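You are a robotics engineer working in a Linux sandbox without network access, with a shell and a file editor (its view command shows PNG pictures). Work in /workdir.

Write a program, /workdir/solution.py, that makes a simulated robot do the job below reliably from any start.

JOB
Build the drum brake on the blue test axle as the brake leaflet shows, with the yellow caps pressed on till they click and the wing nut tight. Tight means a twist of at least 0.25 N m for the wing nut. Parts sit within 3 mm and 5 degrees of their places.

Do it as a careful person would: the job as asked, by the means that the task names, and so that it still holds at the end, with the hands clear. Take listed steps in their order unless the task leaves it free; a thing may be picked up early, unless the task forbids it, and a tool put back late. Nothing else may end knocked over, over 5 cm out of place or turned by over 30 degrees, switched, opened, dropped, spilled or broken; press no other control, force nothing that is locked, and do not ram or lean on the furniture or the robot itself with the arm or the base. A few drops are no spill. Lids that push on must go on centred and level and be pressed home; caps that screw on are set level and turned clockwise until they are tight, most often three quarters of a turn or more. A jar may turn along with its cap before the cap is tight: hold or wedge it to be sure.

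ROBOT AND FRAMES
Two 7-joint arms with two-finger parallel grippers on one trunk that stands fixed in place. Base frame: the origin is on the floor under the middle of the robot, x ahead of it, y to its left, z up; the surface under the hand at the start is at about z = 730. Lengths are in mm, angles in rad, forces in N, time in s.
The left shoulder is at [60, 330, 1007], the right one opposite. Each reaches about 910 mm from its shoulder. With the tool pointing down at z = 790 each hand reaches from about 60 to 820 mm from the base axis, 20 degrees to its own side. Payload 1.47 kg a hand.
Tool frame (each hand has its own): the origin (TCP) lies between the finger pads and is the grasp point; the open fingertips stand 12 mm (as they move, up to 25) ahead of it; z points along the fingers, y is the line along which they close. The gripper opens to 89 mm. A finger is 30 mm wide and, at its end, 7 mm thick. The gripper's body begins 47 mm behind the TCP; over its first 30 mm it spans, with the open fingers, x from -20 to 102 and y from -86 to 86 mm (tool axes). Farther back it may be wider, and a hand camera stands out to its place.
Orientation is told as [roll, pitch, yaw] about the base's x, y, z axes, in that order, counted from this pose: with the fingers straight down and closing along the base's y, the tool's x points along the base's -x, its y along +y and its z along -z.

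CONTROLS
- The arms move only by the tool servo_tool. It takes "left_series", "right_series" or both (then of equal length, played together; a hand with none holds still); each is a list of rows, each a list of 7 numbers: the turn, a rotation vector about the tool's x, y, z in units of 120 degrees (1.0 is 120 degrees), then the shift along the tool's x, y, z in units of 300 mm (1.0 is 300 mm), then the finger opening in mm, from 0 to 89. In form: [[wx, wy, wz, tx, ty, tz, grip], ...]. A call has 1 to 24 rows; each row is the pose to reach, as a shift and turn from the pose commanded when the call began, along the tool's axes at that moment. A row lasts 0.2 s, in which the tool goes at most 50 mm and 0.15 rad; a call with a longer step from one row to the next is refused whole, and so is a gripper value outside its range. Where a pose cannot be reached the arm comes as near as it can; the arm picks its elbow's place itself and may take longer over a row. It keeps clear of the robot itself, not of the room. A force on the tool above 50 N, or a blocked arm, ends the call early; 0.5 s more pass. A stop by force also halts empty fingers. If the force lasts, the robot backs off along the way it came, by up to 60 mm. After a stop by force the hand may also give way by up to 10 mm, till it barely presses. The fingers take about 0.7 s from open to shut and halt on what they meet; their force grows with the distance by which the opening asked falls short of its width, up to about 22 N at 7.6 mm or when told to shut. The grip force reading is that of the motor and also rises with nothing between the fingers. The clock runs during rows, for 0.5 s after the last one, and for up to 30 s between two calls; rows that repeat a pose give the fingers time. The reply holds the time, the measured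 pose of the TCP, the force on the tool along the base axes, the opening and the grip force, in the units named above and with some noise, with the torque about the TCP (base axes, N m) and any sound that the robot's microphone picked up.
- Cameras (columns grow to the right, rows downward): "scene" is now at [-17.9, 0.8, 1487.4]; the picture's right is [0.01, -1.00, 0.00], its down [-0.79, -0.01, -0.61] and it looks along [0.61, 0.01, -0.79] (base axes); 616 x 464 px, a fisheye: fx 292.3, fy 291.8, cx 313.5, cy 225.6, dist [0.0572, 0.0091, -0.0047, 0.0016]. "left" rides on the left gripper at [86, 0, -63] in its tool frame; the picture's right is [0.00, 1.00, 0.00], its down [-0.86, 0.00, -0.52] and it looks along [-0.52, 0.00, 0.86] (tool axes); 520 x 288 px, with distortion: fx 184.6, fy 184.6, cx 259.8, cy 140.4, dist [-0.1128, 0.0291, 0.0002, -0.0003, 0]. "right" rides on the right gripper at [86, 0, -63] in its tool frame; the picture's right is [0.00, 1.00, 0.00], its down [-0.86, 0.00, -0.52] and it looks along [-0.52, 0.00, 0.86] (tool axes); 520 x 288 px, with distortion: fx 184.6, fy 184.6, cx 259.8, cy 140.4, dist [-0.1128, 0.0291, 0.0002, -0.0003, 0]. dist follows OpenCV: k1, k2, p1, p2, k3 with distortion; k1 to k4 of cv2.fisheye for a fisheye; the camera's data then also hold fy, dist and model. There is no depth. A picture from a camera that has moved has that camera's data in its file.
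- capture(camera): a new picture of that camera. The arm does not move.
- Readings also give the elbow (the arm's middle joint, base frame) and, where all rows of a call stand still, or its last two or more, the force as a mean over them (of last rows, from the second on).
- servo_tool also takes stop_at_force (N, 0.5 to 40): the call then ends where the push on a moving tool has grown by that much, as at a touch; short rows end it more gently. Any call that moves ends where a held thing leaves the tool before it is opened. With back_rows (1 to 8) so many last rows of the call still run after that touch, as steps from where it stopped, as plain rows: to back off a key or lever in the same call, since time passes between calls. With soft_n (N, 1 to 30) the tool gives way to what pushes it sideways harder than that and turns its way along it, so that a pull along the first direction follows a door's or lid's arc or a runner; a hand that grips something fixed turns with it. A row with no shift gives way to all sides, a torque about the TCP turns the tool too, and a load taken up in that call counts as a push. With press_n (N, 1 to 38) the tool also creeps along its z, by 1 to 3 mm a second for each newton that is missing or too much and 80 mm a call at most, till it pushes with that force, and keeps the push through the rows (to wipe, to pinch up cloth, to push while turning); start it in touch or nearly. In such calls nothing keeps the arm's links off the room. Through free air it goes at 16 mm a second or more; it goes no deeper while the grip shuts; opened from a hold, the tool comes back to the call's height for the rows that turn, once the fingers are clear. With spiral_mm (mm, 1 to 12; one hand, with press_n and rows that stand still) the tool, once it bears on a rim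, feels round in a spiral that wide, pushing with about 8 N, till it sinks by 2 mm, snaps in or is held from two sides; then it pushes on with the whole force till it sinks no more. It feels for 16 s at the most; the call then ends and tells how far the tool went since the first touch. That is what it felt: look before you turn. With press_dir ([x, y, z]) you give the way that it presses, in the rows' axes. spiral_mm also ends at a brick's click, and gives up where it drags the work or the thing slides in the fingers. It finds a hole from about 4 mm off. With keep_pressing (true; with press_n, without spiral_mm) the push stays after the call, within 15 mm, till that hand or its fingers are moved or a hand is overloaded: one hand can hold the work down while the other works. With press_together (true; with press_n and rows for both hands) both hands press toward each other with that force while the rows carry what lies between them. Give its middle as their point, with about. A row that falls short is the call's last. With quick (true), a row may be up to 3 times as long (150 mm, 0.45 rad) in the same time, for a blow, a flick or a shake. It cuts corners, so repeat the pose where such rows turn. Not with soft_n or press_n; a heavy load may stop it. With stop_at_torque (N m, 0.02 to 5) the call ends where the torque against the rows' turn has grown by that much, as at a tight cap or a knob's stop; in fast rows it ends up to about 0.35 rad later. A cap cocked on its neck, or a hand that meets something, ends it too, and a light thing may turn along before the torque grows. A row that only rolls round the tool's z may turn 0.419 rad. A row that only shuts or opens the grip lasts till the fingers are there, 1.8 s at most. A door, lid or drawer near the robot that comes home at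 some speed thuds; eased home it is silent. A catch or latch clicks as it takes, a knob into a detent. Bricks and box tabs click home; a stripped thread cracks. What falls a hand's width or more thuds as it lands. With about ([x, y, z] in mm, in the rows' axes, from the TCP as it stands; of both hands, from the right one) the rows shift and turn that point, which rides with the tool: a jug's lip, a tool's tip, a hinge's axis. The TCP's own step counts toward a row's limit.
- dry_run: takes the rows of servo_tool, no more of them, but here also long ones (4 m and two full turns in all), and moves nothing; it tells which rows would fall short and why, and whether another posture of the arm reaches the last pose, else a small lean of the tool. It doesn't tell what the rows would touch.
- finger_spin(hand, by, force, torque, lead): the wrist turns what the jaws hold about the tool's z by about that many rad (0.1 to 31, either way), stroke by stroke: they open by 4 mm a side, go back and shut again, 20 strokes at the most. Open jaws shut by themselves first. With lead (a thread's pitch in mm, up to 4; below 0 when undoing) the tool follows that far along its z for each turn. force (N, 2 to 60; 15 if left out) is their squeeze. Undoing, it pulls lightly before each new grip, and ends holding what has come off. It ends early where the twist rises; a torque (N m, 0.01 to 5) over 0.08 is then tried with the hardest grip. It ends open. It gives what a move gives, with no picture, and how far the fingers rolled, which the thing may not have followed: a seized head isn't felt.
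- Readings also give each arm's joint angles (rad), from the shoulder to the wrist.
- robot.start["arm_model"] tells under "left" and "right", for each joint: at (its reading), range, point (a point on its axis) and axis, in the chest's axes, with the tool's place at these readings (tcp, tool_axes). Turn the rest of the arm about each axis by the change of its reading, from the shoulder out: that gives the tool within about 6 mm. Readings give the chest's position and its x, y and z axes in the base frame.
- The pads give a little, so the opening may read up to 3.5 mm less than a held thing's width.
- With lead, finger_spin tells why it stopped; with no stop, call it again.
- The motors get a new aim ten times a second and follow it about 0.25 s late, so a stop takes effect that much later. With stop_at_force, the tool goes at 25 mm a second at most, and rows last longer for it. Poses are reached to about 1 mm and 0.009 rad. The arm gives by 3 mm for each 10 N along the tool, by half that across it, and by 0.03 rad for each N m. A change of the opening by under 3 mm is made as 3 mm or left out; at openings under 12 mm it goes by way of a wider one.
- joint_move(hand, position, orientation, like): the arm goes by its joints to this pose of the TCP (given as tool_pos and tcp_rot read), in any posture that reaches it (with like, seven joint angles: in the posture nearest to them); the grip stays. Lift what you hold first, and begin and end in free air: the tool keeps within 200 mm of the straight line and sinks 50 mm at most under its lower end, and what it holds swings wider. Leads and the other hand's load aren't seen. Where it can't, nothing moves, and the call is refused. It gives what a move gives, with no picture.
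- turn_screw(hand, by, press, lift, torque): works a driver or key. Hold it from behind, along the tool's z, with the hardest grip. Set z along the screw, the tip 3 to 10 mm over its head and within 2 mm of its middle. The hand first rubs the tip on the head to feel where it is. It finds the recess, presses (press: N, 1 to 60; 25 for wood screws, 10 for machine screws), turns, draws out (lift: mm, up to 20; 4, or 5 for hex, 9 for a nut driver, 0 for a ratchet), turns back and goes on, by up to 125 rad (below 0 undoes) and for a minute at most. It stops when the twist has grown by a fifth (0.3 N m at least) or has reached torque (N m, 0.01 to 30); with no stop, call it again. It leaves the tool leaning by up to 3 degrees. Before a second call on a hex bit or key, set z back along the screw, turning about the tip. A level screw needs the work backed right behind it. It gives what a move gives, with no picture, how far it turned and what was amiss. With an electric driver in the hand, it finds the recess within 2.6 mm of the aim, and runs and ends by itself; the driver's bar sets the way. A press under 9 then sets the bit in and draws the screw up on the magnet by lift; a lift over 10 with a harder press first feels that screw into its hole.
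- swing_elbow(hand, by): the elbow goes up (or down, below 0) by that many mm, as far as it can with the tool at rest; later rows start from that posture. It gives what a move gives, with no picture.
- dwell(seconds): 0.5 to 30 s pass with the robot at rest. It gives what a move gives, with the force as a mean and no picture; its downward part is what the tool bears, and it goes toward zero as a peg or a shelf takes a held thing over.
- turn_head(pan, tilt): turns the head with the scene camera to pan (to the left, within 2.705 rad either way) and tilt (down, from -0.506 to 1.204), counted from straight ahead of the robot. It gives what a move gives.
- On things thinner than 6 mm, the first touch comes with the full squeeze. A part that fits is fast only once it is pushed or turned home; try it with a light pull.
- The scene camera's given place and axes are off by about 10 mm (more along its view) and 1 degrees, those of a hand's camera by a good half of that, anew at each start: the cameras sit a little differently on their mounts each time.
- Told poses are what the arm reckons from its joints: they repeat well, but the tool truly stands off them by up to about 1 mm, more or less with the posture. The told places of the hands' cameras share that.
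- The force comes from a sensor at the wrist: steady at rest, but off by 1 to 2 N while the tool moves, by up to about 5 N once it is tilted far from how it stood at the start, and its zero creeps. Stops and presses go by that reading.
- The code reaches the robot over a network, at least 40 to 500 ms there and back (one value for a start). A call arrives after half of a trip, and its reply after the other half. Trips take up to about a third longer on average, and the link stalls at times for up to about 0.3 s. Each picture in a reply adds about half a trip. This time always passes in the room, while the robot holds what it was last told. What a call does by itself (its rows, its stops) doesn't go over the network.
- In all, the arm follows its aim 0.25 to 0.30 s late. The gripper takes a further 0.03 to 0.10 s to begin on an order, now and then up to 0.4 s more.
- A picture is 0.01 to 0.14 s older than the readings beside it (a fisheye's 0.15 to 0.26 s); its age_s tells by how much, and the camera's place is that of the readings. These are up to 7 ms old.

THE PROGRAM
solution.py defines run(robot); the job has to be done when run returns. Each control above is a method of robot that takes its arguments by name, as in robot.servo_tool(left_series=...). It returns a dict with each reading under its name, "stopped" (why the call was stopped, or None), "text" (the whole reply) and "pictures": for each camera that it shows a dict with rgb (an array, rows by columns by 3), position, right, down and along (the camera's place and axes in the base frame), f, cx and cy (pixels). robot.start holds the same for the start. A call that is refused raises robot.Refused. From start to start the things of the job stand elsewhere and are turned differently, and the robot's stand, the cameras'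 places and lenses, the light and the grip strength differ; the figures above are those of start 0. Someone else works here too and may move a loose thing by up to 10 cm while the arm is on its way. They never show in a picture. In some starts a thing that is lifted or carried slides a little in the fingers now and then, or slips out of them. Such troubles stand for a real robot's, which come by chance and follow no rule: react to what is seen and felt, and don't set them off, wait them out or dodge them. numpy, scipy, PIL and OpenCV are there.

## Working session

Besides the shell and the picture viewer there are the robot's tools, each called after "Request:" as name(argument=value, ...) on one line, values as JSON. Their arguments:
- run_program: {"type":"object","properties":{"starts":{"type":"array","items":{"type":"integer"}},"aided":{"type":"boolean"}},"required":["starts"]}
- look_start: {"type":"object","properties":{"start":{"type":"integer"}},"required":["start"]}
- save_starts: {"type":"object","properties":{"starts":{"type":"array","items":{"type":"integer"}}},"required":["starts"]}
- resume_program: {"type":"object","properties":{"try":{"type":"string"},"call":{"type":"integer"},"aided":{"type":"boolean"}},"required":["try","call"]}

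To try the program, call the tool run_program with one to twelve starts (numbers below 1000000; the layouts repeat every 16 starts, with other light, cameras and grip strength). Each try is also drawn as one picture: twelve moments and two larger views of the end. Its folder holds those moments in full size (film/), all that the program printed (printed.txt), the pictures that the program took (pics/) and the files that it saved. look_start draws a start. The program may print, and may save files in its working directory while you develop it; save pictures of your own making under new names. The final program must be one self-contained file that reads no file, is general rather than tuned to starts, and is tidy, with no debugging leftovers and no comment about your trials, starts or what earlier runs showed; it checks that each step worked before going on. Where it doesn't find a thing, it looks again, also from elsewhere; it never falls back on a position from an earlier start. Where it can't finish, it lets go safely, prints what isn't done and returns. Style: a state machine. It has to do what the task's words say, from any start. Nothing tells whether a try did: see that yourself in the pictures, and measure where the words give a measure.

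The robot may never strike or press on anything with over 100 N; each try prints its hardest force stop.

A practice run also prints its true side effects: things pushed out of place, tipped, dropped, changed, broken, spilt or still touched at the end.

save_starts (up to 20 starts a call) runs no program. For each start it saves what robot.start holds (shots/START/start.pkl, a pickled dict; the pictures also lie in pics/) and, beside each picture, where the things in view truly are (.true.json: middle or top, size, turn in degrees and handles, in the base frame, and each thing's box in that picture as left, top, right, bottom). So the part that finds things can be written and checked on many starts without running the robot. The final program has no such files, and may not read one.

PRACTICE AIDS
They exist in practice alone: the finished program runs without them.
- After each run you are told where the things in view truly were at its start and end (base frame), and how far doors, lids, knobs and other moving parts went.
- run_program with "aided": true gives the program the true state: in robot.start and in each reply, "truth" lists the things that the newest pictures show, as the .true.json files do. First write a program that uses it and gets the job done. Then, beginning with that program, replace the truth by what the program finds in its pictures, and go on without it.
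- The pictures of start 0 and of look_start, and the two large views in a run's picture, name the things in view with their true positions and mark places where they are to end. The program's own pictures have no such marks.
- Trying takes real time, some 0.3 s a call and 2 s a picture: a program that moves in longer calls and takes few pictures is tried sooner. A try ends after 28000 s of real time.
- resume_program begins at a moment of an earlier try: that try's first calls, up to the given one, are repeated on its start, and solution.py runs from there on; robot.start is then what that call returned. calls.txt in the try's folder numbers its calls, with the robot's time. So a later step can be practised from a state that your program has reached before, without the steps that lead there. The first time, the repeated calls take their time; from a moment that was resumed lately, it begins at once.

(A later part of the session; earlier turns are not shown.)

View /workdir/pics/m.png

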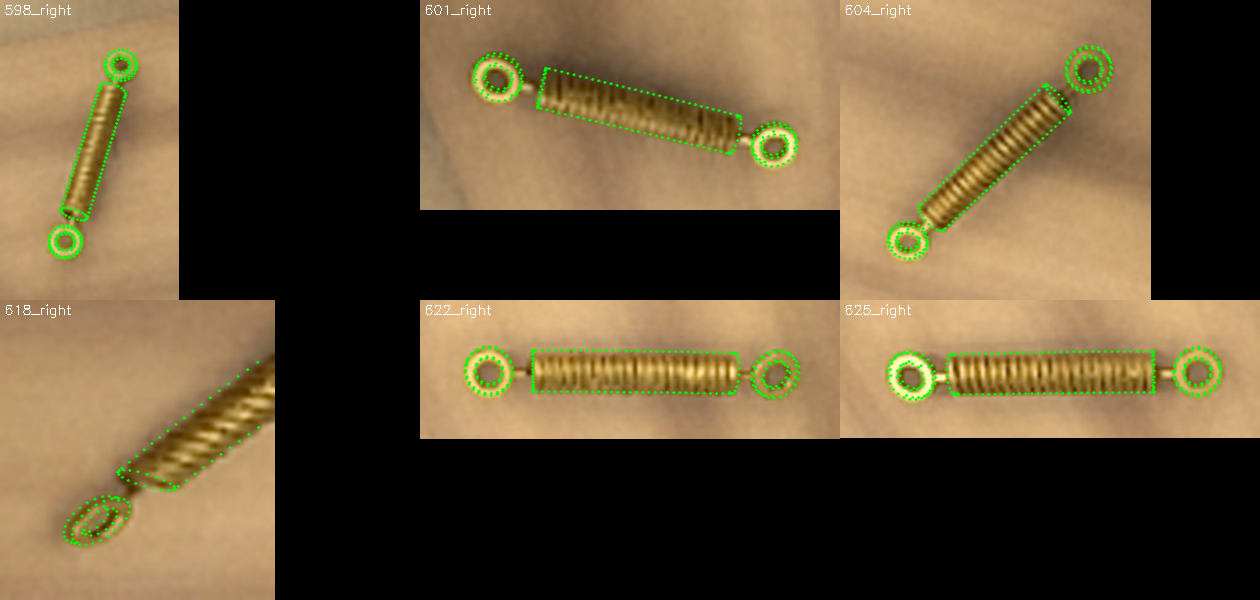

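```bash
cd /workdir/dev && wc -l p*.py x_dev.py && cat p40_find.py
```

```text
   319 p10_geom.py
   162 p20_parts.py
   251 p30_camera.py
    66 p35_base.py
   315 p40_find.py
   314 p50_hand.py
   186 p60_plan.py
   800 p70_job.py
    93 x_dev.py
  2506 total


# ---------------------------------------------------------------------------
# The table top, and finding parts on it.
# ---------------------------------------------------------------------------

def disc(cells):
    return cv2.getStructuringElement(cv2.MORPH_ELLIPSE, (2 * cells + 1,) * 2)


def level_grid(low, high, step):
    return np.dstack(np.meshgrid(*[np.arange(a, b + 0.01, step) for a, b in zip(low, high)], indexing='ij'))


def at_height(xy, z):
    return np.concatenate([xy, np.full((*xy.shape[:-1], 1), z)], -1)


class Ground:
    """A map of the table top, with the leaflet and whatever else stands on it that is no part of the job."""
    CELL = 4.0

    def __init__(self, pictures, axle):
        self.low = axle[:2, 3] - [340, 540]
        self.xy = level_grid(self.low, axle[:2, 3] + [420, 540], self.CELL)
        points = at_height(self.xy, TABLE)
        seen, plain, redness, white = np.zeros((4, *points.shape[:2]))
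        for picture in pictures:
            shown = picture.shows(points) & (unit(picture.eye - points)[..., 2] > 0.6)
            red, blue, bright = np.moveaxis(picture.lookup(picture.colours(), picture.project(points)), 2, 0)
            wood = shown & (np.hypot(red - 0.02, blue) < 0.11) & (bright > -0.9)
            seen += shown
            plain += wood
            redness += wood * (RUDDY[0] * red + RUDDY[1] * blue)
            white += shown & (np.hypot(red + 0.13, blue - 0.25) < 0.08) & (bright > -0.1)
        bare = cv2.morphologyEx((plain > 0.25 * seen).astype(np.uint8), cv2.MORPH_OPEN, disc(2))
        self.bare, self.redness = bare.astype(float), bare * redness / np.maximum(plain, 1)
        labels = ndimage.label(bare)[0]
        top = labels == np.bincount(labels[bare > 0]).argmax()
        self.table = cv2.fillConvexPoly(np.zeros_like(bare), cv2.convexHull(np.argwhere(top)[:, ::-1].astype(np.int32)), 1) > 0
        behind = (self.xy[..., 0] > axle[0, 3] + 120) & self.table.any(0)
        solid = (self.table | behind) & (bare == 0) & (np.linalg.norm(self.xy - axle[:2, 3], axis=2) > 112)
        labels = ndimage.label(cv2.morphologyEx(solid.astype(np.uint8), cv2.MORPH_OPEN, disc(2)))[0]
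        self.heights = np.zeros(bare.shape)
        for number, box in enumerate(ndimage.find_objects(labels), 1):
            patch = labels == number
            if max(span.stop - span.start for span in box) * self.CELL > 200:
                paper = white[patch].sum() > 0.2 * seen[patch].sum() or not self.table[patch].all() and behind[patch].all()
                ramp = np.minimum(270, 15 + 1.8 * self.CELL * np.cumsum(patch, 0))
                self.heights[patch] = ramp[patch] if paper else 80
        self.clutter = np.c_[self.xy.reshape(-1, 2), TABLE + self.heights.ravel()][self.heights.ravel() > 0]
        self.clear = ndimage.distance_transform_edt(self.table & (self.heights == 0)) * self.CELL
        self.foreign = ndimage.binary_dilation(self.heights > 0, iterations=2)

    def lookup(self, layer, points):
        cells = np.clip(np.rint((points[..., :2] - self.low) / self.CELL).astype(int), 0, np.array(layer.shape) - 1)
        return layer[cells[..., 0], cells[..., 1]]


def find_board(ground, pictures, others):
    """The parts board is a little redder than the table round it."""
    def mean_over(mask):
        total, count = (cv2.filter2D(layer, -1, mask / mask.sum(), borderType=cv2.BORDER_CONSTANT)
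                        for layer in (ground.redness, ground.bare))
        return np.where(count > 0.45, total / np.maximum(count, 0.01), np.nan)

    board, guesses = SHAPES['board'], []
    for yaw in np.radians(np.arange(0, 180, 5)):
        beyond = (np.abs(level_grid((-180, -180), (180, 180), ground.CELL) @ rz(yaw)[:2, :2]) - board.high[:2]).max(2)
        contrast = np.nan_to_num(mean_over((beyond < 0) & (beyond > -30)) - mean_over((beyond > 0) & (beyond < 30)))
        guesses.append((contrast.max(), pose([*ground.xy.reshape(-1, 2)[contrast.argmax()], TABLE], rz(yaw))))
    guess = max(guesses, key=lambda entry: entry[0])[1]
    views = best_views(pictures, guess[:3, 3], 6)
    found = [fit(board, guess @ pose(R=rz(a)), views, LEVEL * [9, 9, 1, 1, 1, 0.1], others, (7, 5, 4, 3, 2, 1.5)) for a in (0, PI)]
    found += [T @ pose(R=rz(PI)) for T in found]
    match, T = max(((edge_match(board, T, views, others)[0], T) for T in found), key=lambda entry: entry[0])
    return T if match > 0.25 else None


def best_views(pictures, point, most):
    """The nearest pictures that show a point."""
    ring = point + 12 * np.array([[0, 0, 0], [1, 0, 0], [-1, 0, 0], [0, 1, 0], [0, -1, 0]])
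    return sorted((picture for picture in pictures if picture.shows(ring).all()),
                  key=lambda picture: np.linalg.norm(picture.eye - point))[:most]


@cache
def pixel_rays(size, focal, centre, dist):
    pixels = np.dstack(np.meshgrid(np.arange(size[0]), np.arange(size[1]))).astype(np.float32)
    flat = cv2.undistortPoints(((pixels - centre) / focal).reshape(-1, 1, 2), np.eye(3), np.array(dist))
    return at_height(flat.reshape(pixels.shape), 1).astype(np.float32)


GREYS = [1, 2]
FAMILIES = [GREYS, [3, 4], [5]]


class Clues:
    """What a picture shows beyond the things that are known."""
    FAR = 4000.0

    def __init__(self, picture, things, ground):
        self.picture = picture
        keys = np.full(picture.rgb.shape[:2], self.FAR * 8, np.float32)
        for shape, T in things:
            points, normals, tones = shape.skin
            world = apply(T, points)
            shown = picture.shows(world) & (((picture.eye - world) * (normals @ T[:3, :3].T)).sum(1) > 0)
            if shown.any():
                distance, own = np.linalg.norm(world[shown] - picture.eye, axis=1), np.full_like(keys, self.FAR * 8)
                np.minimum.at(own, tuple(np.rint(picture.project(world[shown])).astype(int).T[::-1]),
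                              (np.rint(distance) * 8 + tones[shown]).astype(np.float32))
                gap = 1.3 * shape.step * picture.focal[0] / np.percentile(distance, 25)
                keys = np.minimum(keys, cv2.erode(own, disc(math.ceil(0.6 * gap))))
        self.depth, labels = np.divmod(keys.astype(np.int16), 8)
        rays = pixel_rays(*map(tuple, (picture.size, picture.focal, picture.centre, picture.dist))) @ picture.camera[:3, :3].T
        floor = picture.eye + rays * ((TABLE - picture.eye[2]) / np.minimum(rays[..., 2:], -0.05))
        tones, behind = picture.tones, self.depth == self.FAR
        self.murky = behind & (ground.lookup(ground.clear, floor) < 6)
        usual = np.where(self.murky, tones[GREYS].max(0), -20)
        present = np.array([cv2.dilate((labels == tone).view(np.uint8), disc(2)) > 0 for tone in range(len(TONES))])
        present[GREYS] |= present[-1] & present[0]
        usual = np.maximum(usual, np.where(present, tones, -20).max(0))
        self.valid = picture.unmasked & ~(behind & ground.lookup(ground.foreign, floor))
        self.maps = np.concatenate([np.clip(tones - usual, -25, 25), picture.contrasts]) * self.valid
        best = np.maximum(tones.max(0) - 10, usual + 7)
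        self.odd = np.dstack([(tones[family].max(0) > best) & self.valid for family in FAMILIES])
        known = np.zeros((BINS, *keys.shape), np.uint8)
        for shape, T in things:
            points, tangents, real = shape.lines(apply(inv(T), picture.eye))
            real &= self.open(apply(T, points), 5)
            pixels, normals, _ = picture.across(T, points[real], tangents[real])
            known[(bin_of(normals), *np.rint(pixels).astype(int).T[::-1])] = 1
        old = np.array([cv2.dilate(layer, disc(2)) for layer in known | np.roll(known, 1, 0) | np.roll(known, -1, 0)]) > 0
        self.maps[len(TONES):][old] = 0
        self.old = np.packbits(old, 0, 'little')[0]

    def open(self, points, slack):
        """Which points show in the picture with no known thing before them."""
        picture = self.picture
        return picture.shows(points) & (np.linalg.norm(points - picture.eye, axis=-1)
                                        < picture.lookup(self.depth, picture.project(points)) + slack)

    def scan(self, shape, turns, places):
        """A rough score for each turn of a shape with its middle at each of the places, which lie close together."""
        picture, centre = self.picture, places.mean(0)
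        shifts = np.rint(picture.project(places) - picture.project(centre)).astype(int)
        middle = np.rint(picture.project(centre)).astype(int)
        reach = np.abs(picture.project(centre + shape.radius * np.vstack([np.eye(3), -np.eye(3)])) - middle).max()
        half = int(1.5 * reach + np.abs(shifts).max() + 2)
        pixels = middle + level_grid((-half, -half), (half, half), 1).astype(int).swapaxes(0, 1)
        inside = np.clip(pixels, 0, picture.size - 1)
        window = self.maps[:, inside[..., 1], inside[..., 0]].astype(np.float32)
        window *= picture.lookup(self.depth, pixels) > np.linalg.norm(centre - picture.eye) - shape.radius - 12
        side, scores = 2 * half + 1, []
        offsets, which = np.unique(shifts @ [1, side], return_inverse=True)
        for R in turns:
            points, tangents, lengths, spots, tones, areas = shape.aspect((picture.eye - centre) @ R)
            T = pose(centre, R)
            edge, normals, _ = picture.across(T, points, tangents)
            cells = np.rint(np.vstack([edge, picture.project(apply(T, spots))])).astype(int) - middle + half
            index = np.r_[len(TONES) + bin_of(normals), tones] * side * side + cells @ [1, side]
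            scores.append(np.float32(np.r_[lengths, areas] / 10) @ window.take(index[:, None] + offsets, mode='clip'))
        return np.array(scores)[:, which]

    def weigh(self, shape, T):
        """The score of one pose, and the most that it could be."""
        picture, T = self.picture, T @ pose(shape.middle)
        points, tangents, lengths, spots, tones, areas = shape.aspect(apply(inv(T), picture.eye))
        pixels, normals, _ = picture.across(T, points, tangents)
        offset, weight = picture.nearest_edges(pixels, normals, 1.5)
        u, v = np.clip(np.rint(pixels).astype(int), 0, picture.size - 1).T
        lengths = lengths * (self.open(apply(T, points), 6) & self.valid[v, u] & (self.old[v, u] >> bin_of(normals) & 1 == 0))
        u, v = np.clip(np.rint(picture.project(apply(T, spots))).astype(int), 0, picture.size - 1).T
        areas = areas * (self.open(apply(T, spots), 6) & self.valid[v, u])
        met = lengths @ (weight / (1 + offset ** 4))
        return np.array([EDGE_WORTH * (met - 0.35 * lengths.sum()) + areas @ self.maps[tones, v, u] / 10, met, lengths.sum()])


def grounded(shape, T, things):
    """The pose of a part that rests close to a level face, put right down on it."""
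    points = apply(T, shape.points)
    bottom = points[:, 2].min()
    feet, levels = points[points[:, 2] < bottom + 0.4, :2], [TABLE] if bottom < TABLE + 3.5 else []
    for other, at in things:
        faces = apply(at, other.skin[0][other.skin[1] @ at[2, :3] > 0.999])
        faces = faces[(np.abs(faces[:, 2] - bottom - 0.5) < 4) & (np.linalg.norm(faces[:, :2] - feet.mean(0), axis=1) < shape.radius)]
        levels += list(faces[np.linalg.norm(faces[:, None, :2] - feet, axis=2).min(1) < 2.5, 2])
    return shifted(T, UP * (np.median(levels) - bottom)) if levels else T


class Find(namedtuple('Find', 'score match kind T')):
    @property
    def convincing(self):
        return self.match > 0.42 and self.score > 12 * self.kind.shape.radius


class Finder:
    """Tells where parts lie, from a set of pictures."""
    LEVELS = TABLE + np.array([3, 8, 13, 19, 26, 34, 41, 50, 59, 68, 80, 93])

    def __init__(self, pictures, things, ground):
        self.pictures, self.things, self.ground = pictures, things, ground
        self.known = np.vstack([apply(T, shape.skin[0]) for shape, T in things])
        self.clues = cache(lambda picture: Clues(picture, things, ground))

    def clouds(self, low, high):
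        """Clouds of points in a stretch of the table that most views show as something new, each with its tones."""
        xy = level_grid(low, high, 3.0)
        points = np.stack([at_height(xy, z) for z in self.LEVELS], 2)
        under = np.full(xy.shape[:2], TABLE)
        cells = np.rint((self.known[:, :2] - low) / 3).astype(int)
        inside = ((cells >= 0) & (cells < under.shape)).all(1)
        np.maximum.at(under, tuple(cells[inside].T), self.known[inside, 2])
        over = ndimage.binary_dilation(self.ground.table, iterations=6) & ~self.ground.foreign
        room = self.ground.lookup(over, xy)[..., None] & (self.LEVELS < ndimage.maximum_filter(under, 7)[..., None] + 42)
        seen, odd = np.zeros((2, *room.shape, len(FAMILIES)))
        for picture in self.pictures:
            near = room & (np.linalg.norm(xy - picture.eye[:2], axis=2) < 0.95 * (picture.eye[2] - TABLE))[..., None]
            if near.any():
                clues, pixels = self.clues(picture), picture.project(points[near])
                shown = (clues.open(points[near], 3) & picture.lookup(clues.valid, pixels))[:, None]
                seen[near] += shown & ~np.outer(picture.lookup(clues.murky, pixels), [family is GREYS for family in FAMILIES])
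                odd[near] += shown & picture.lookup(clues.odd, pixels)
        found = []
        for family, filled in zip(FAMILIES, np.moveaxis((odd >= 2) & (odd > 0.6 * seen), 3, 0)):
            labels = ndimage.label(ndimage.binary_dilation(filled.any(2)))[0]
            found += [(points[filled & (labels == number)[..., None]], family) for number in range(1, labels.max() + 1)]
        return sorted((entry for entry in found if len(entry[0]) >= 8), key=lambda entry: -len(entry[0]))

    def judge(self, kind, T, views, others):
        """Scores a pose, after raising it out of whatever it has sunk into."""
        T = shifted(T, UP * max(0, (grounded(kind.shape, T, others) - T)[2, 3] - 1))
        score, met, length = sum(self.clues(view).weigh(kind.shape, T) for view in views)
        return Find(score / len(views), met / max(length, 30), kind, T)

    def refine(self, kind, T, views, reaches=(4, 3, 2, 1.5)):
        """Fits a pose in all ways, then lays the part down level if it rests nearly so."""
        shape = kind.shape
        others = [(other, at) for other, at in self.things
                  if np.linalg.norm(apply(at, other.middle) - apply(T, shape.middle)) < other.radius + shape.radius + 40]
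        T = fit(shape, T, views, [3, 3, 3, 0.15, 0.15, 0.15], others, reaches)
        free = self.judge(kind, T, views, others)
        R = kind.levelled(T[:3, :3])
        if np.abs((shape.skin[0] - shape.middle) @ (R - T[:3, :3]).T).max() > 6:
            return free
        T = fit(shape, pose(apply(T, shape.middle) - R @ shape.middle, R), views, [2, 2, 2, 1e-4, 1e-4, 0.1], others, (2, 1.5))
        level = self.judge(kind, T, views, others)
        return level if level.score > free.score - 0.06 * abs(free.score) else free

    def tip(self, kind, T, views):
        """Tips a rough pose for as long as that fits better, as the part may lean on something."""
        shape = kind.shape
        R, middle = T[:3, :3], apply(T, shape.middle)
        angle = min(0.25, 5 / shape.radius)
        for _ in range(4):
            turns = [R] + [turn(sign * angle * axis) @ R for axis in np.eye(3) for sign in (-1, 1)]
            places = middle + np.mgrid[-3:3.1:1.5, -3:3.1:1.5, -3:3.1:1.5].reshape(3, -1).T
            scores = sum(self.clues(view).scan(shape, turns, places) for view in views)
            scores[1:] -= 0.02 * abs(scores.max())
            best, place = np.unravel_index(scores.argmax(), scores.shape)
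            R, middle = turns[best], places[place]
            if best == 0:
                break
        return pose(middle - R @ shape.middle, R)

    def search(self, kind, low, high, rests, views=None):
        """The best pose for a part whose middle lies between two corners."""
        shape, trials = kind.shape, []
        tiles = np.maximum(1, np.rint((high - low)[:2] / 40)).astype(int)
        size = (high - low)[:2] / tiles
        for tile in np.ndindex(*tiles):
            xy = level_grid(low[:2] + size * tile, low[:2] + size * tile + size, 2.2 + shape.radius / 40).reshape(-1, 2)
            under = self.known[np.linalg.norm(self.known[:, :2] - xy.mean(0), axis=1) < size.max() / 2 + 0.6 * shape.radius, 2]
            for rest in rests:
                turns, depth = kind.headings(rest), kind.depth(rest)
                floors = np.arange(TABLE, min(under.max(initial=TABLE) + 2, max(high[2] - depth, TABLE + 1)), 4.0)
                floors = floors[floors + depth > min(low[2], floors[-1] + depth - 1)]
                places = np.vstack([at_height(xy, floor + depth) for floor in floors])
                shown = views or best_views(self.pictures, places.mean(0), 4)
                if shown:
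                    scores = sum(self.clues(view).scan(shape, turns, places) for view in shown) / len(shown)
                    for k in np.argsort(-scores.max(1))[:3]:
                        trials.append((scores[k].max(), pose(places[scores[k].argmax()] - turns[k] @ shape.middle, turns[k])))
        trials, chosen = sorted(trials, key=lambda trial: -trial[0]), []
        for score, T in trials:
            if len(chosen) < 3 and score > 0.7 * max(trials[0][0], 1) and all(kind.apart(T, other) > 8 for other in chosen):
                chosen.append(T)
        finds = [self.refine(kind, self.tip(kind, T, shown), shown) for T in chosen
                 for shown in [views or best_views(self.pictures, apply(T, shape.middle), 4)] if shown]
        return max(finds, key=lambda find: find.score, default=None)

    def near(self, kind, T):
        """The best pose for a part that is believed to lie about so."""
        middle, finds = apply(T, kind.shape.middle), [self.refine(kind, T, self.pictures)]
        if kind.shape.radius < 50 or finds[0].match < 0.55:
            finds += [self.search(kind, middle - 7, middle + 7, [rest], self.pictures) for rest in kind.rests]
        return max(filter(None, finds), key=lambda find: max(find.score, 0) * find.match)

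    def explain(self, cloud, kinds):
        """The likeliest part in a cloud.  Small kinds wait while a large one may be in it."""
        low, high = cloud.min(0), cloud.max(0)
        span, finds = np.linalg.norm((high - low)[:2]), []
        kinds = [kind for kind in kinds if span > 0.8 * kind.shape.radius - 8
                 and len(cloud) > np.sort(kind.shape.high - kind.shape.low)[1:].prod() / 40]
        least = min(span / 4.5, 0.6 * max((kind.shape.radius for kind in kinds), default=0))
        kinds = [kind for kind in kinds if kind.shape.radius > least]
        for rests in (slice(1), slice(1, None)):
            for kind in kinds:
                play = np.maximum((high - low) / 2 - 0.6 * kind.shape.radius, 6 + 0.15 * kind.shape.radius)
                finds.append(self.search(kind, (low + high) / 2 - play, (low + high) / 2 + play, kind.rests[rests]))
            finds = sorted(filter(None, finds), key=lambda find: -find.score)
            if finds and finds[0].kind.shape.radius > 50 and finds[0].match > 0.55:
                break
        return finds
```

```bash
cd /workdir/dev && sed -n 1,420p p70_job.py
```

```text
# ---------------------------------------------------------------------------
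# The job, as a state machine: each state is a method that returns the next.
# ---------------------------------------------------------------------------

class Part:
    def __init__(self, name):
        self.kind, self.shape = KINDS[name], SHAPES[name]
        self.name, self.T, self.fast = name, None, False

    @property
    def middle(self):
        return apply(self.T, self.shape.middle)


def swung(T, side, angle):
    """A shoe's pose after it has swung outward round its anchor pin."""
    return T @ pose(anchor(side)) @ pose(R=rz(side * angle)) @ pose(-anchor(side))


SHOES = {'leading shoe': 1, 'trailing shoe': -1}
PROBES = [np.zeros(3)] + [rz(2 * PI * k / n + r) @ [r, 0, 0] for r, n in ((0.7, 5), (1.4, 9), (2.1, 12)) for k in range(n)]


class Job:
    def __init__(self, robot):
        self.robot = robot
        self.hands = [Hand(robot, 'left'), Hand(robot, 'right')]
        self.hand = None
        self.parts = [Part(step.name) for step in STEPS]
        self.done, self.undone = [], 0
        self.axle = self.board = self.ground = None
        self.part = self.plan = self.seat = self.origin = None
        self.tries, self.failed = Counter(), []
        self.hints, self.stuck, self.crowding = [], set(), set()
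        self.clearing = self.shaken = False

    def run(self):
        state = self.find_base
        while state:
            try:
                state = state()
            except Dropped:
                state = self.lose
            except (Snag, self.robot.Refused) as snag:
                print(f'{state.__name__}: {snag}')
                state = self.recover if state not in (self.give_up, self.finish) else None

    def again(self, what, most):
        """Counts a try at something in this step; tells whether it is still allowed."""
        self.tries[what] += 1
        return self.tries[what] <= most

    # What is known of the room.

    @property
    def step(self):
        return STEPS[len(self.done)]

    def fitted(self, name):
        return next((part for part in self.done if part.name == name), None)

    def loose(self):
        return [part for part in self.parts if part not in self.done and part.T is not None]

    def missing(self):
        return [part for part in self.parts if part.T is None]

    def from_axle(self, point):
        return float(np.linalg.norm(point[:2] - self.axle[:2, 3]))

    def things(self, *without):
        known = [(SHAPES['base'], self.axle), (SHAPES['board'], self.board)]
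        known += [(part.shape, part.T) for part in self.parts if part not in without]
        return [(shape, T) for shape, T in known if T is not None]

    def obstacles(self, *without):
        points = [apply(T, shape.points) for shape, T in self.things(*without)]
        return np.vstack(points + [self.ground.clutter if self.ground else np.zeros((0, 3))])

    def measure_axle(self, views):
        T = fit(SHAPES['base'], self.axle, views, [1.5, 1.5, 0.5, 1e-4, 1e-4, 0.004], self.things()[1:])
        for part in self.done:
            part.T = T @ inv(self.axle) @ part.T
        self.axle = T

    def seat_of(self, step):
        if step.carrier == 'axle':
            return self.axle @ pose(step.seat)
        if step.carrier == 'plate':
            return self.fitted('plate').T @ pose(np.subtract(step.seat, STEPS[0].seat))
        ends = [apply(self.fitted(name).T, (34 * side, step.seat[1], 15)) for name, side in SHOES.items()]
        return pose(np.mean(ends, 0), rz(heading(ends[0] - ends[1])))

    def is_seated(self, part, step, skew_limit=rad(6)):
        """Whether a part lies where a step wants it, as nearly as pictures can tell."""
        if part.name != step.name or part.name in ('cap', 'nut') and not part.fast:
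            return False
        seat = self.seat_of(step)
        if part.name == 'nut':
            seat = pose(seat[:3, 3], rz(heading(part.T[:, 0])))
        height = np.clip((apply(seat, part.shape.middle) - part.middle)[2], -1.5, 1.5)
        skew = min(np.linalg.norm(turn_vector((seat[:3, :3] @ twin).T @ part.T[:3, :3])) for twin in part.kind.twins)
        limit = 5.2 if part.name in SHOES else 4.5 if part.fast else 3.2
        return part.kind.apart(shifted(part.T, height * UP), seat) < limit and (part.name != 'cam' or skew < skew_limit)

    def under_plate(self, points):
        """Which points lie within the outline of the fitted plate, with a little to spare."""
        xy = apply(inv(self.axle), points)[:, :2]
        return (np.linalg.norm(xy, axis=1) < 72) | (np.linalg.norm(xy - TORQUE_PIN[:2], axis=1) < 16)

    def in_the_way(self, part):
        """Whether a loose part lies on the brake, or where the plate is to go, without being due there."""
        points = apply(part.T, part.shape.points)
        if self.done:
            points = points[points[:, 2] > TABLE + 34]
        return self.under_plate(points).any() and (self.clearing or part.name != self.step.name) or part in self.crowding

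    def free_spots(self, part, near):
        """A few places on the table with room for a part and the fingers, each with a cost."""
        ground, taken = self.ground, np.zeros(self.ground.clear.shape, bool)
        cells = np.rint((self.obstacles(part)[:, :2] - ground.low) / ground.CELL).astype(int)
        taken[tuple(np.clip(cells, 0, np.array(taken.shape) - 1).T)] = True
        room = np.minimum(ndimage.distance_transform_edt(~taken) * ground.CELL, ground.clear - 25) - part.shape.radius
        to_axle = np.linalg.norm(ground.xy - self.axle[:2, 3], axis=2)
        reach = np.min([np.linalg.norm(ground.xy - hand.shoulder[:2], axis=2) for hand in self.hands], 0)
        away = np.linalg.norm(ground.xy - near[:2], axis=2)
        costs = (0.003 * (to_axle + away) + 0.3 * self.tries['decide'] * (away < 50) + 0.05 * np.maximum(0, 38 - room)
                 + 0.02 * np.maximum(0, reach - 620) + 0.02 * np.maximum(0, 290 - ground.xy[..., 0]))
        costs[(room < 8) | (to_axle < 100 + part.shape.radius)] = np.inf
        spots = []
        while len(spots) < 5 and np.isfinite(costs.min()):
            xy = ground.xy.reshape(-1, 2)[costs.argmin()]
            spots.append((costs.min(), np.r_[xy, TABLE]))
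            costs[np.linalg.norm(ground.xy - xy, axis=2) < 90] = np.inf
        return spots

    # Looking.

    def park(self, hand):
        if not hand.is_at(hand.home):
            hand.reach(hand.home, self.obstacles(), winding=1.1)

    def use(self, hand):
        for other in self.hands:
            if other is not hand:
                self.park(other)
        self.hand = hand
        return hand

    def hand_near(self, point):
        return self.use(min(self.hands, key=lambda hand: max(480, np.linalg.norm(point[:2] - hand.shoulder[:2]))
                            - 40 * (hand is self.hand)))

    def look_round(self, target, distance, count=3, slant=0.42):
        """Pictures of a point from several sides."""
        hand, obstacles, pictures = self.hand_near(target), self.obstacles(), []
        hand.opening = WIDE
        first = yaw_of(hand.aim[:3, :3]) + 0.5 * self.tries['look']
        sides = sorted((first + 2 * PI * k / count for k in range(count)),
                       key=lambda side: (side - heading(target - hand.shoulder)) % (2 * PI))
        for side in sides if hand.present_turn() < PI else sides[::-1]:
            stances = [(abs(off) + 1.5 * abs(lean - slant) + 0.5 * abs(STEEP + way * lean), side + off + PI * (way > 0), STEEP + way * lean)
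                       for off in np.radians(np.arange(-90, 91, 15)) for lean in np.arange(0.1, 0.95, 0.16) for way in (-1, 1)]
            pictures.append(hand.view(target, distance, obstacles, stances) or hand.view(target, distance + 50, obstacles, stances))
        return list(filter(None, pictures))

    def look_down(self, hand, targets):
        stances = [(abs(lean) * 5 + 0.7 * abs(math.sin(yaw)), yaw, STEEP + lean)
                   for yaw in np.radians(np.arange(0, 360, 15)) for lean in (-0.42, -0.21, 0, 0.21, 0.42, 0.63)]
        self.use(hand).opening = WIDE
        return list(filter(None, (hand.view(target, 250, self.obstacles(), stances) for target in targets)))

    def look_over_table(self, hand):
        shift = (0, 45, -45)[self.tries['survey'] % 3]
        grid = [(x, y) for x, row in ((-160, (70, 210, 340)), (0, (340, 210, 70)), (170, (70, 210, 340))) for y in row]
        grid.append((270, 330))
        return self.look_down(hand, [np.r_[self.axle[:2, 3] + [x - abs(shift) / 2, hand.sign * (y + shift) - 15], TABLE + 10]
                                     for x, y in grid])

    def recognise(self, pictures, low, high):
        """Checks the parts in a stretch of the table and finds missing ones; gives the places that want a closer look."""
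        for part in self.loose():
            views = best_views(pictures, part.middle, 4)
            if len(views) > 1 and (low < part.middle[:2]).all() and (part.middle[:2] < high).all():
                others = self.things(part)
                T = fit(part.shape, part.T, views, [2, 2, 1, 0.01, 0.01, 0.05], others)
                if edge_match(part.shape, T, views, others)[0] < 0.4:
                    part.T = None
        doubts = []
        for smallest in (60, 0, 0):
            missing = [part for part in self.missing() if part.shape.radius > smallest]
            if not missing:
                continue
            finder, finds, before = Finder(pictures, self.things(), self.ground), [], len(missing)
            for cloud, family in finder.clouds(low, high):
                finds += finder.explain(cloud, [kind for kind in KINDS.values() if kind.tone in family
                                                and any(part.kind is kind for part in missing)])[:1]
            for find in sorted(finds, key=lambda find: -find.score):
                part = next((part for part in missing if part.kind is find.kind), None)
                if part and find.convincing:
                    part.T = find.T
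                    missing.remove(part)
            doubts = [apply(find.T, find.kind.shape.middle) for find in sorted(finds, key=lambda find: -find.match)
                      if find.match > 0.25 and not any(part.T is find.T for part in self.parts)]
            if len(missing) == before and not smallest:
                break
        return doubts[:5]

    def search_axle(self):
        """Looks for missing parts among those on the axle, where their colour may not give them away."""
        middle = self.axle[:3, 3] + 50 * UP
        views = self.look_round(middle, 170, 4, 0.9 if self.tries['survey'] == 3 else 0.3)
        self.measure_axle(views)
        for part in self.missing():
            find = Finder(views, self.things(), self.ground).search(part.kind, middle - [80, 80, 50], middle + 80, part.kind.rests)
            print('check axle search', part.name, find and (find.score, find.match, find.T[:3, 3]))
            if find and find.convincing:
                part.T = find.T

    # The states.

    def find_base(self):
        if not self.again('base', 4):
            return self.give_up
        for hand in self.hands:
            self.park(hand)
        self.robot.turn_head(pan=(-0.35, 0, 0.35)[self.tries['base'] % 3], tilt=0.9)
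        patches = blue_patches(Picture(self.robot.capture(camera='scene')['pictures']['scene']))
        if not patches:
            return self.find_base
        self.axle = patches[0][0]
        return self.survey

    def survey(self):
        """Calibrates both cameras on the base, then maps the table and finds the parts."""
        pictures = []
        for hand in self.hands:
            self.use(hand)
            target, views = self.axle[:3, 3] + 35 * UP, []
            for wrist, pitch, distance in ((40, -15, 200), (90, 5, 170), (135, 30, 190), (180, 10, 165),
                                           (250, -10, 190), (310, 15, 170))[::hand.sign]:
                stances = [(abs(tip) / 10 + abs(off) / 15, heading(target - hand.shoulder) + rad(wrist + off), rad(pitch + tip))
                           for tip in range(-40, 41, 10) for off in range(-30, 31, 15)]
                views += filter(None, [hand.view(target, distance, self.obstacles(), stances)])
            axle = calibrate(hand, views, self.axle[:3, 3]) if views else None
            if axle is None:
                return self.find_base
            self.axle = axle
            views += self.look_over_table(hand)
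            self.axle = fit(SHAPES['base'], axle, best_views(views, axle[:3, 3], 12), LEVEL * [3, 3, 1, 1, 1, 0.03],
                            reaches=(3, 2, 2, 1.5, 1.2, 1.2), calibrate=hand)
            pictures += views
        self.ground = Ground(pictures, self.axle)
        self.board = find_board(self.ground, pictures, self.things())
        self.hints = self.recognise(pictures, self.axle[:2, 3] - [310, 500], self.axle[:2, 3] + [370, 450])
        self.tries.clear()
        return self.choose

    def choose(self):
        """Picks what to do next: clear the way, look for what is missing, or fit the part that is due."""
        if len(self.done) == len(STEPS):
            return self.finish
        if not self.again('choose', 40):
            return self.give_up
        strays = [part for part in self.loose() if self.in_the_way(part)]
        self.clearing &= bool(strays)
        if self.missing() and not self.clearing and (self.hints or not self.done and not self.tries['survey']):
            return self.search
        if self.shaken and not self.clearing:
            return self.audit
        if strays:
            self.part = max(set(strays) - self.stuck, key=lambda part: part.middle[2], default=None)
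            return self.inspect if self.part else self.take_back
        if self.step.name == 'spring' and not self.fitted('spring') and not self.tries['shoes']:
            return self.close_shoes
        self.part = min((part for part in self.loose() if part.name == self.step.name),
                        key=lambda part: self.from_axle(part.middle), default=None)
        return self.inspect if self.part else self.search

    def search(self):
        """Looks for missing parts at the likely places, then over the whole table, then under the drum."""
        self.tries['look'] += 1
        if self.hints:
            near = np.r_[self.hints[0][:2], TABLE + 20]
            self.hints = [hint for hint in self.hints if np.linalg.norm(hint[:2] - near[:2]) > 60]
            self.recognise(self.look_round(near, 225, 4, 0.3), near[:2] - 135, near[:2] + 135)
            if self.missing() and self.from_axle(near) < 140:
                self.search_axle()
            return self.choose
        if not self.again('survey', 3):
            return self.give_up
        if self.tries['survey'] == 2 and self.fitted('drum') and self.undo_to('drum'):
            self.clearing, self.hints = True, [self.axle[:3, 3]]
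            return self.choose
        pictures = self.look_round(self.axle[:3, 3] + 40 * UP, 180, 4)
        for hand in sorted(self.hands, key=lambda hand: hand is not self.hand):
            pictures += self.look_over_table(hand)
        self.board = find_board(self.ground, pictures, self.things()[:1])
        self.hints = self.recognise(pictures, self.axle[:2, 3] - [310, 500], self.axle[:2, 3] + [370, 450])
        self.hints.append(self.axle[:3, 3])
        return self.choose

    def undo_to(self, name):
        """Strikes the last part of this name and all later ones off the list; tells whether they can come off."""
        first = max(number for number, part in enumerate(self.done) if part.name == name)
        self.undone += 1
        if self.undone > 12 or any(part.fast for part in self.done[first:]):
            return False
        print('taking back:', ', '.join(part.name for part in self.done[first:]))
        del self.done[first:]
        self.tries.clear()
        return True

    def take_back(self):
        """Makes room round a part that the fingers cannot get at, by taking off the one fitted last."""
        if not self.done or not self.undo_to(self.done[-1].name):
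            return self.give_up
        self.clearing = True
        return self.choose

    def audit(self):
        """After a knock, makes sure that the parts inside the open brake still sit as they should."""
        self.shaken = False
        if len(self.done) < 2 or self.fitted('cap'):
            return self.choose
        views = self.look_round(self.axle[:3, 3] + 50 * UP, 150, 4)
        self.measure_axle(views)
        for step, part in list(zip(STEPS, self.done))[1:]:
            kept = part.T
            if part.name in SHOES:
                self.measure_shoe(part, views, 45)
            else:
                match, length = edge_match(part.shape, kept, views, self.things(part))
                find = Finder(views, self.things(part), self.ground).near(part.kind, kept)
                print('check audit', part.name, match, length, find.match)
                if match > 0.45 or length < 60:
                    continue
                part.T = find.T
            if not self.is_seated(part, step, rad(14)):
                if part.name == 'spring' and self.done[-1] is not part:
                    self.undo_to('spring')
                return self.choose if part not in self.done or self.undo_to(part.name) else self.give_up
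        return self.choose

    def inspect(self):
        """Makes sure from close by how the part lies."""
        part = self.part
        views = self.look_round(part.middle, 125 + part.shape.radius)
        if views and self.from_axle(part.middle) < 70:
            self.measure_axle(views)
        find = Finder(views, self.things(part), self.ground).near(part.kind, part.T) if views else None
        if not find or not find.convincing:
            self.hints.insert(0, part.middle)
            part.T = None
            return self.search
        part.T = find.T
        if self.clearing or part.name != self.step.name:
            return self.decide
        if self.is_seated(part, self.step):
            return self.check
        cocked = part.name in SHOES and part.kind.apart(part.T, self.seat_of(self.step)) < 14
        return self.seat_shoe if cocked and self.again('cocked', 1) else self.decide

    def decide(self):
        part, hands = self.part, [(hand, 0.25 * (hand is not self.hand)) for hand in self.hands]
        if not self.again('decide', 30):
            return self.give_up
        if self.tries['decide'] % 4 == 0:
            for hand in self.hands:
                hand.refused.clear()
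        part.T = grounded(part.shape, part.T, self.things(part))
        planner = Planner(part, hands, self.obstacles(part), self.failed)
        self.plan = None
        if part.name == self.step.name and not self.in_the_way(part):
            self.plan = planner.to_seat(self.step, self.seat_of(self.step))
            if self.plan:
                return self.measure_seat
        self.plan = planner.to_table(self.free_spots(part, part.middle))
        return self.pick if self.plan else self.make_room

    def make_room(self):
        """For a part that cannot be gripped: looks again, then has what stands near it taken away."""
        part = self.part
        self.tries['look'] += 1
        for hand in self.hands:
            hand.refused.clear()
        if self.again((part, 'no grasp'), 1):
            return self.inspect
        points = apply(part.T, part.shape.points[::5])
        gaps = {other: np.linalg.norm(points[:, None] - apply(other.T, other.shape.points[::5]), axis=2).min()
                for other in set(self.loose()) - self.stuck - {part}}
        self.crowding.discard(part)
        if gaps and min(gaps.values()) < 45 and self.again('crowding', 4):
            self.crowding.add(min(gaps, key=gaps.get))
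        elif self.under_plate(points).any():
            self.stuck.add(part)
            self.crowding.add(part)
        elif not self.again('hopeless', 2):
            return self.give_up
        return self.choose

    def measure_seat(self):
        hand, plan, step = self.use(self.plan.hand), self.plan, self.step
        hand.opening = WIDE
        seat = self.seat_of(step)
        work = shifted(seat @ plan.twin @ plan.grasp.tool, plan.fall * UP)
        target = apply(self.axle, np.array(step.seat) * [0.5, 0.6, 0] + [0, 0, 55])
        views = hand.sight(work, target, 165, self.obstacles(), 0.6)
        self.measure_axle(views)
        if step.carrier != 'axle':
            plate = self.fitted('plate')
            plate.T = fit(plate.shape, plate.T, views, [0.2, 0.2, 0.02, 1e-4, 1e-4, 0.005], self.things(plate), (2, 1.5, 1.2))
        if step.carrier == 'shoes':
            for name in SHOES:
                self.measure_shoe(self.fitted(name), views)
        self.seat = self.seat_of(step)
        return self.pick
```

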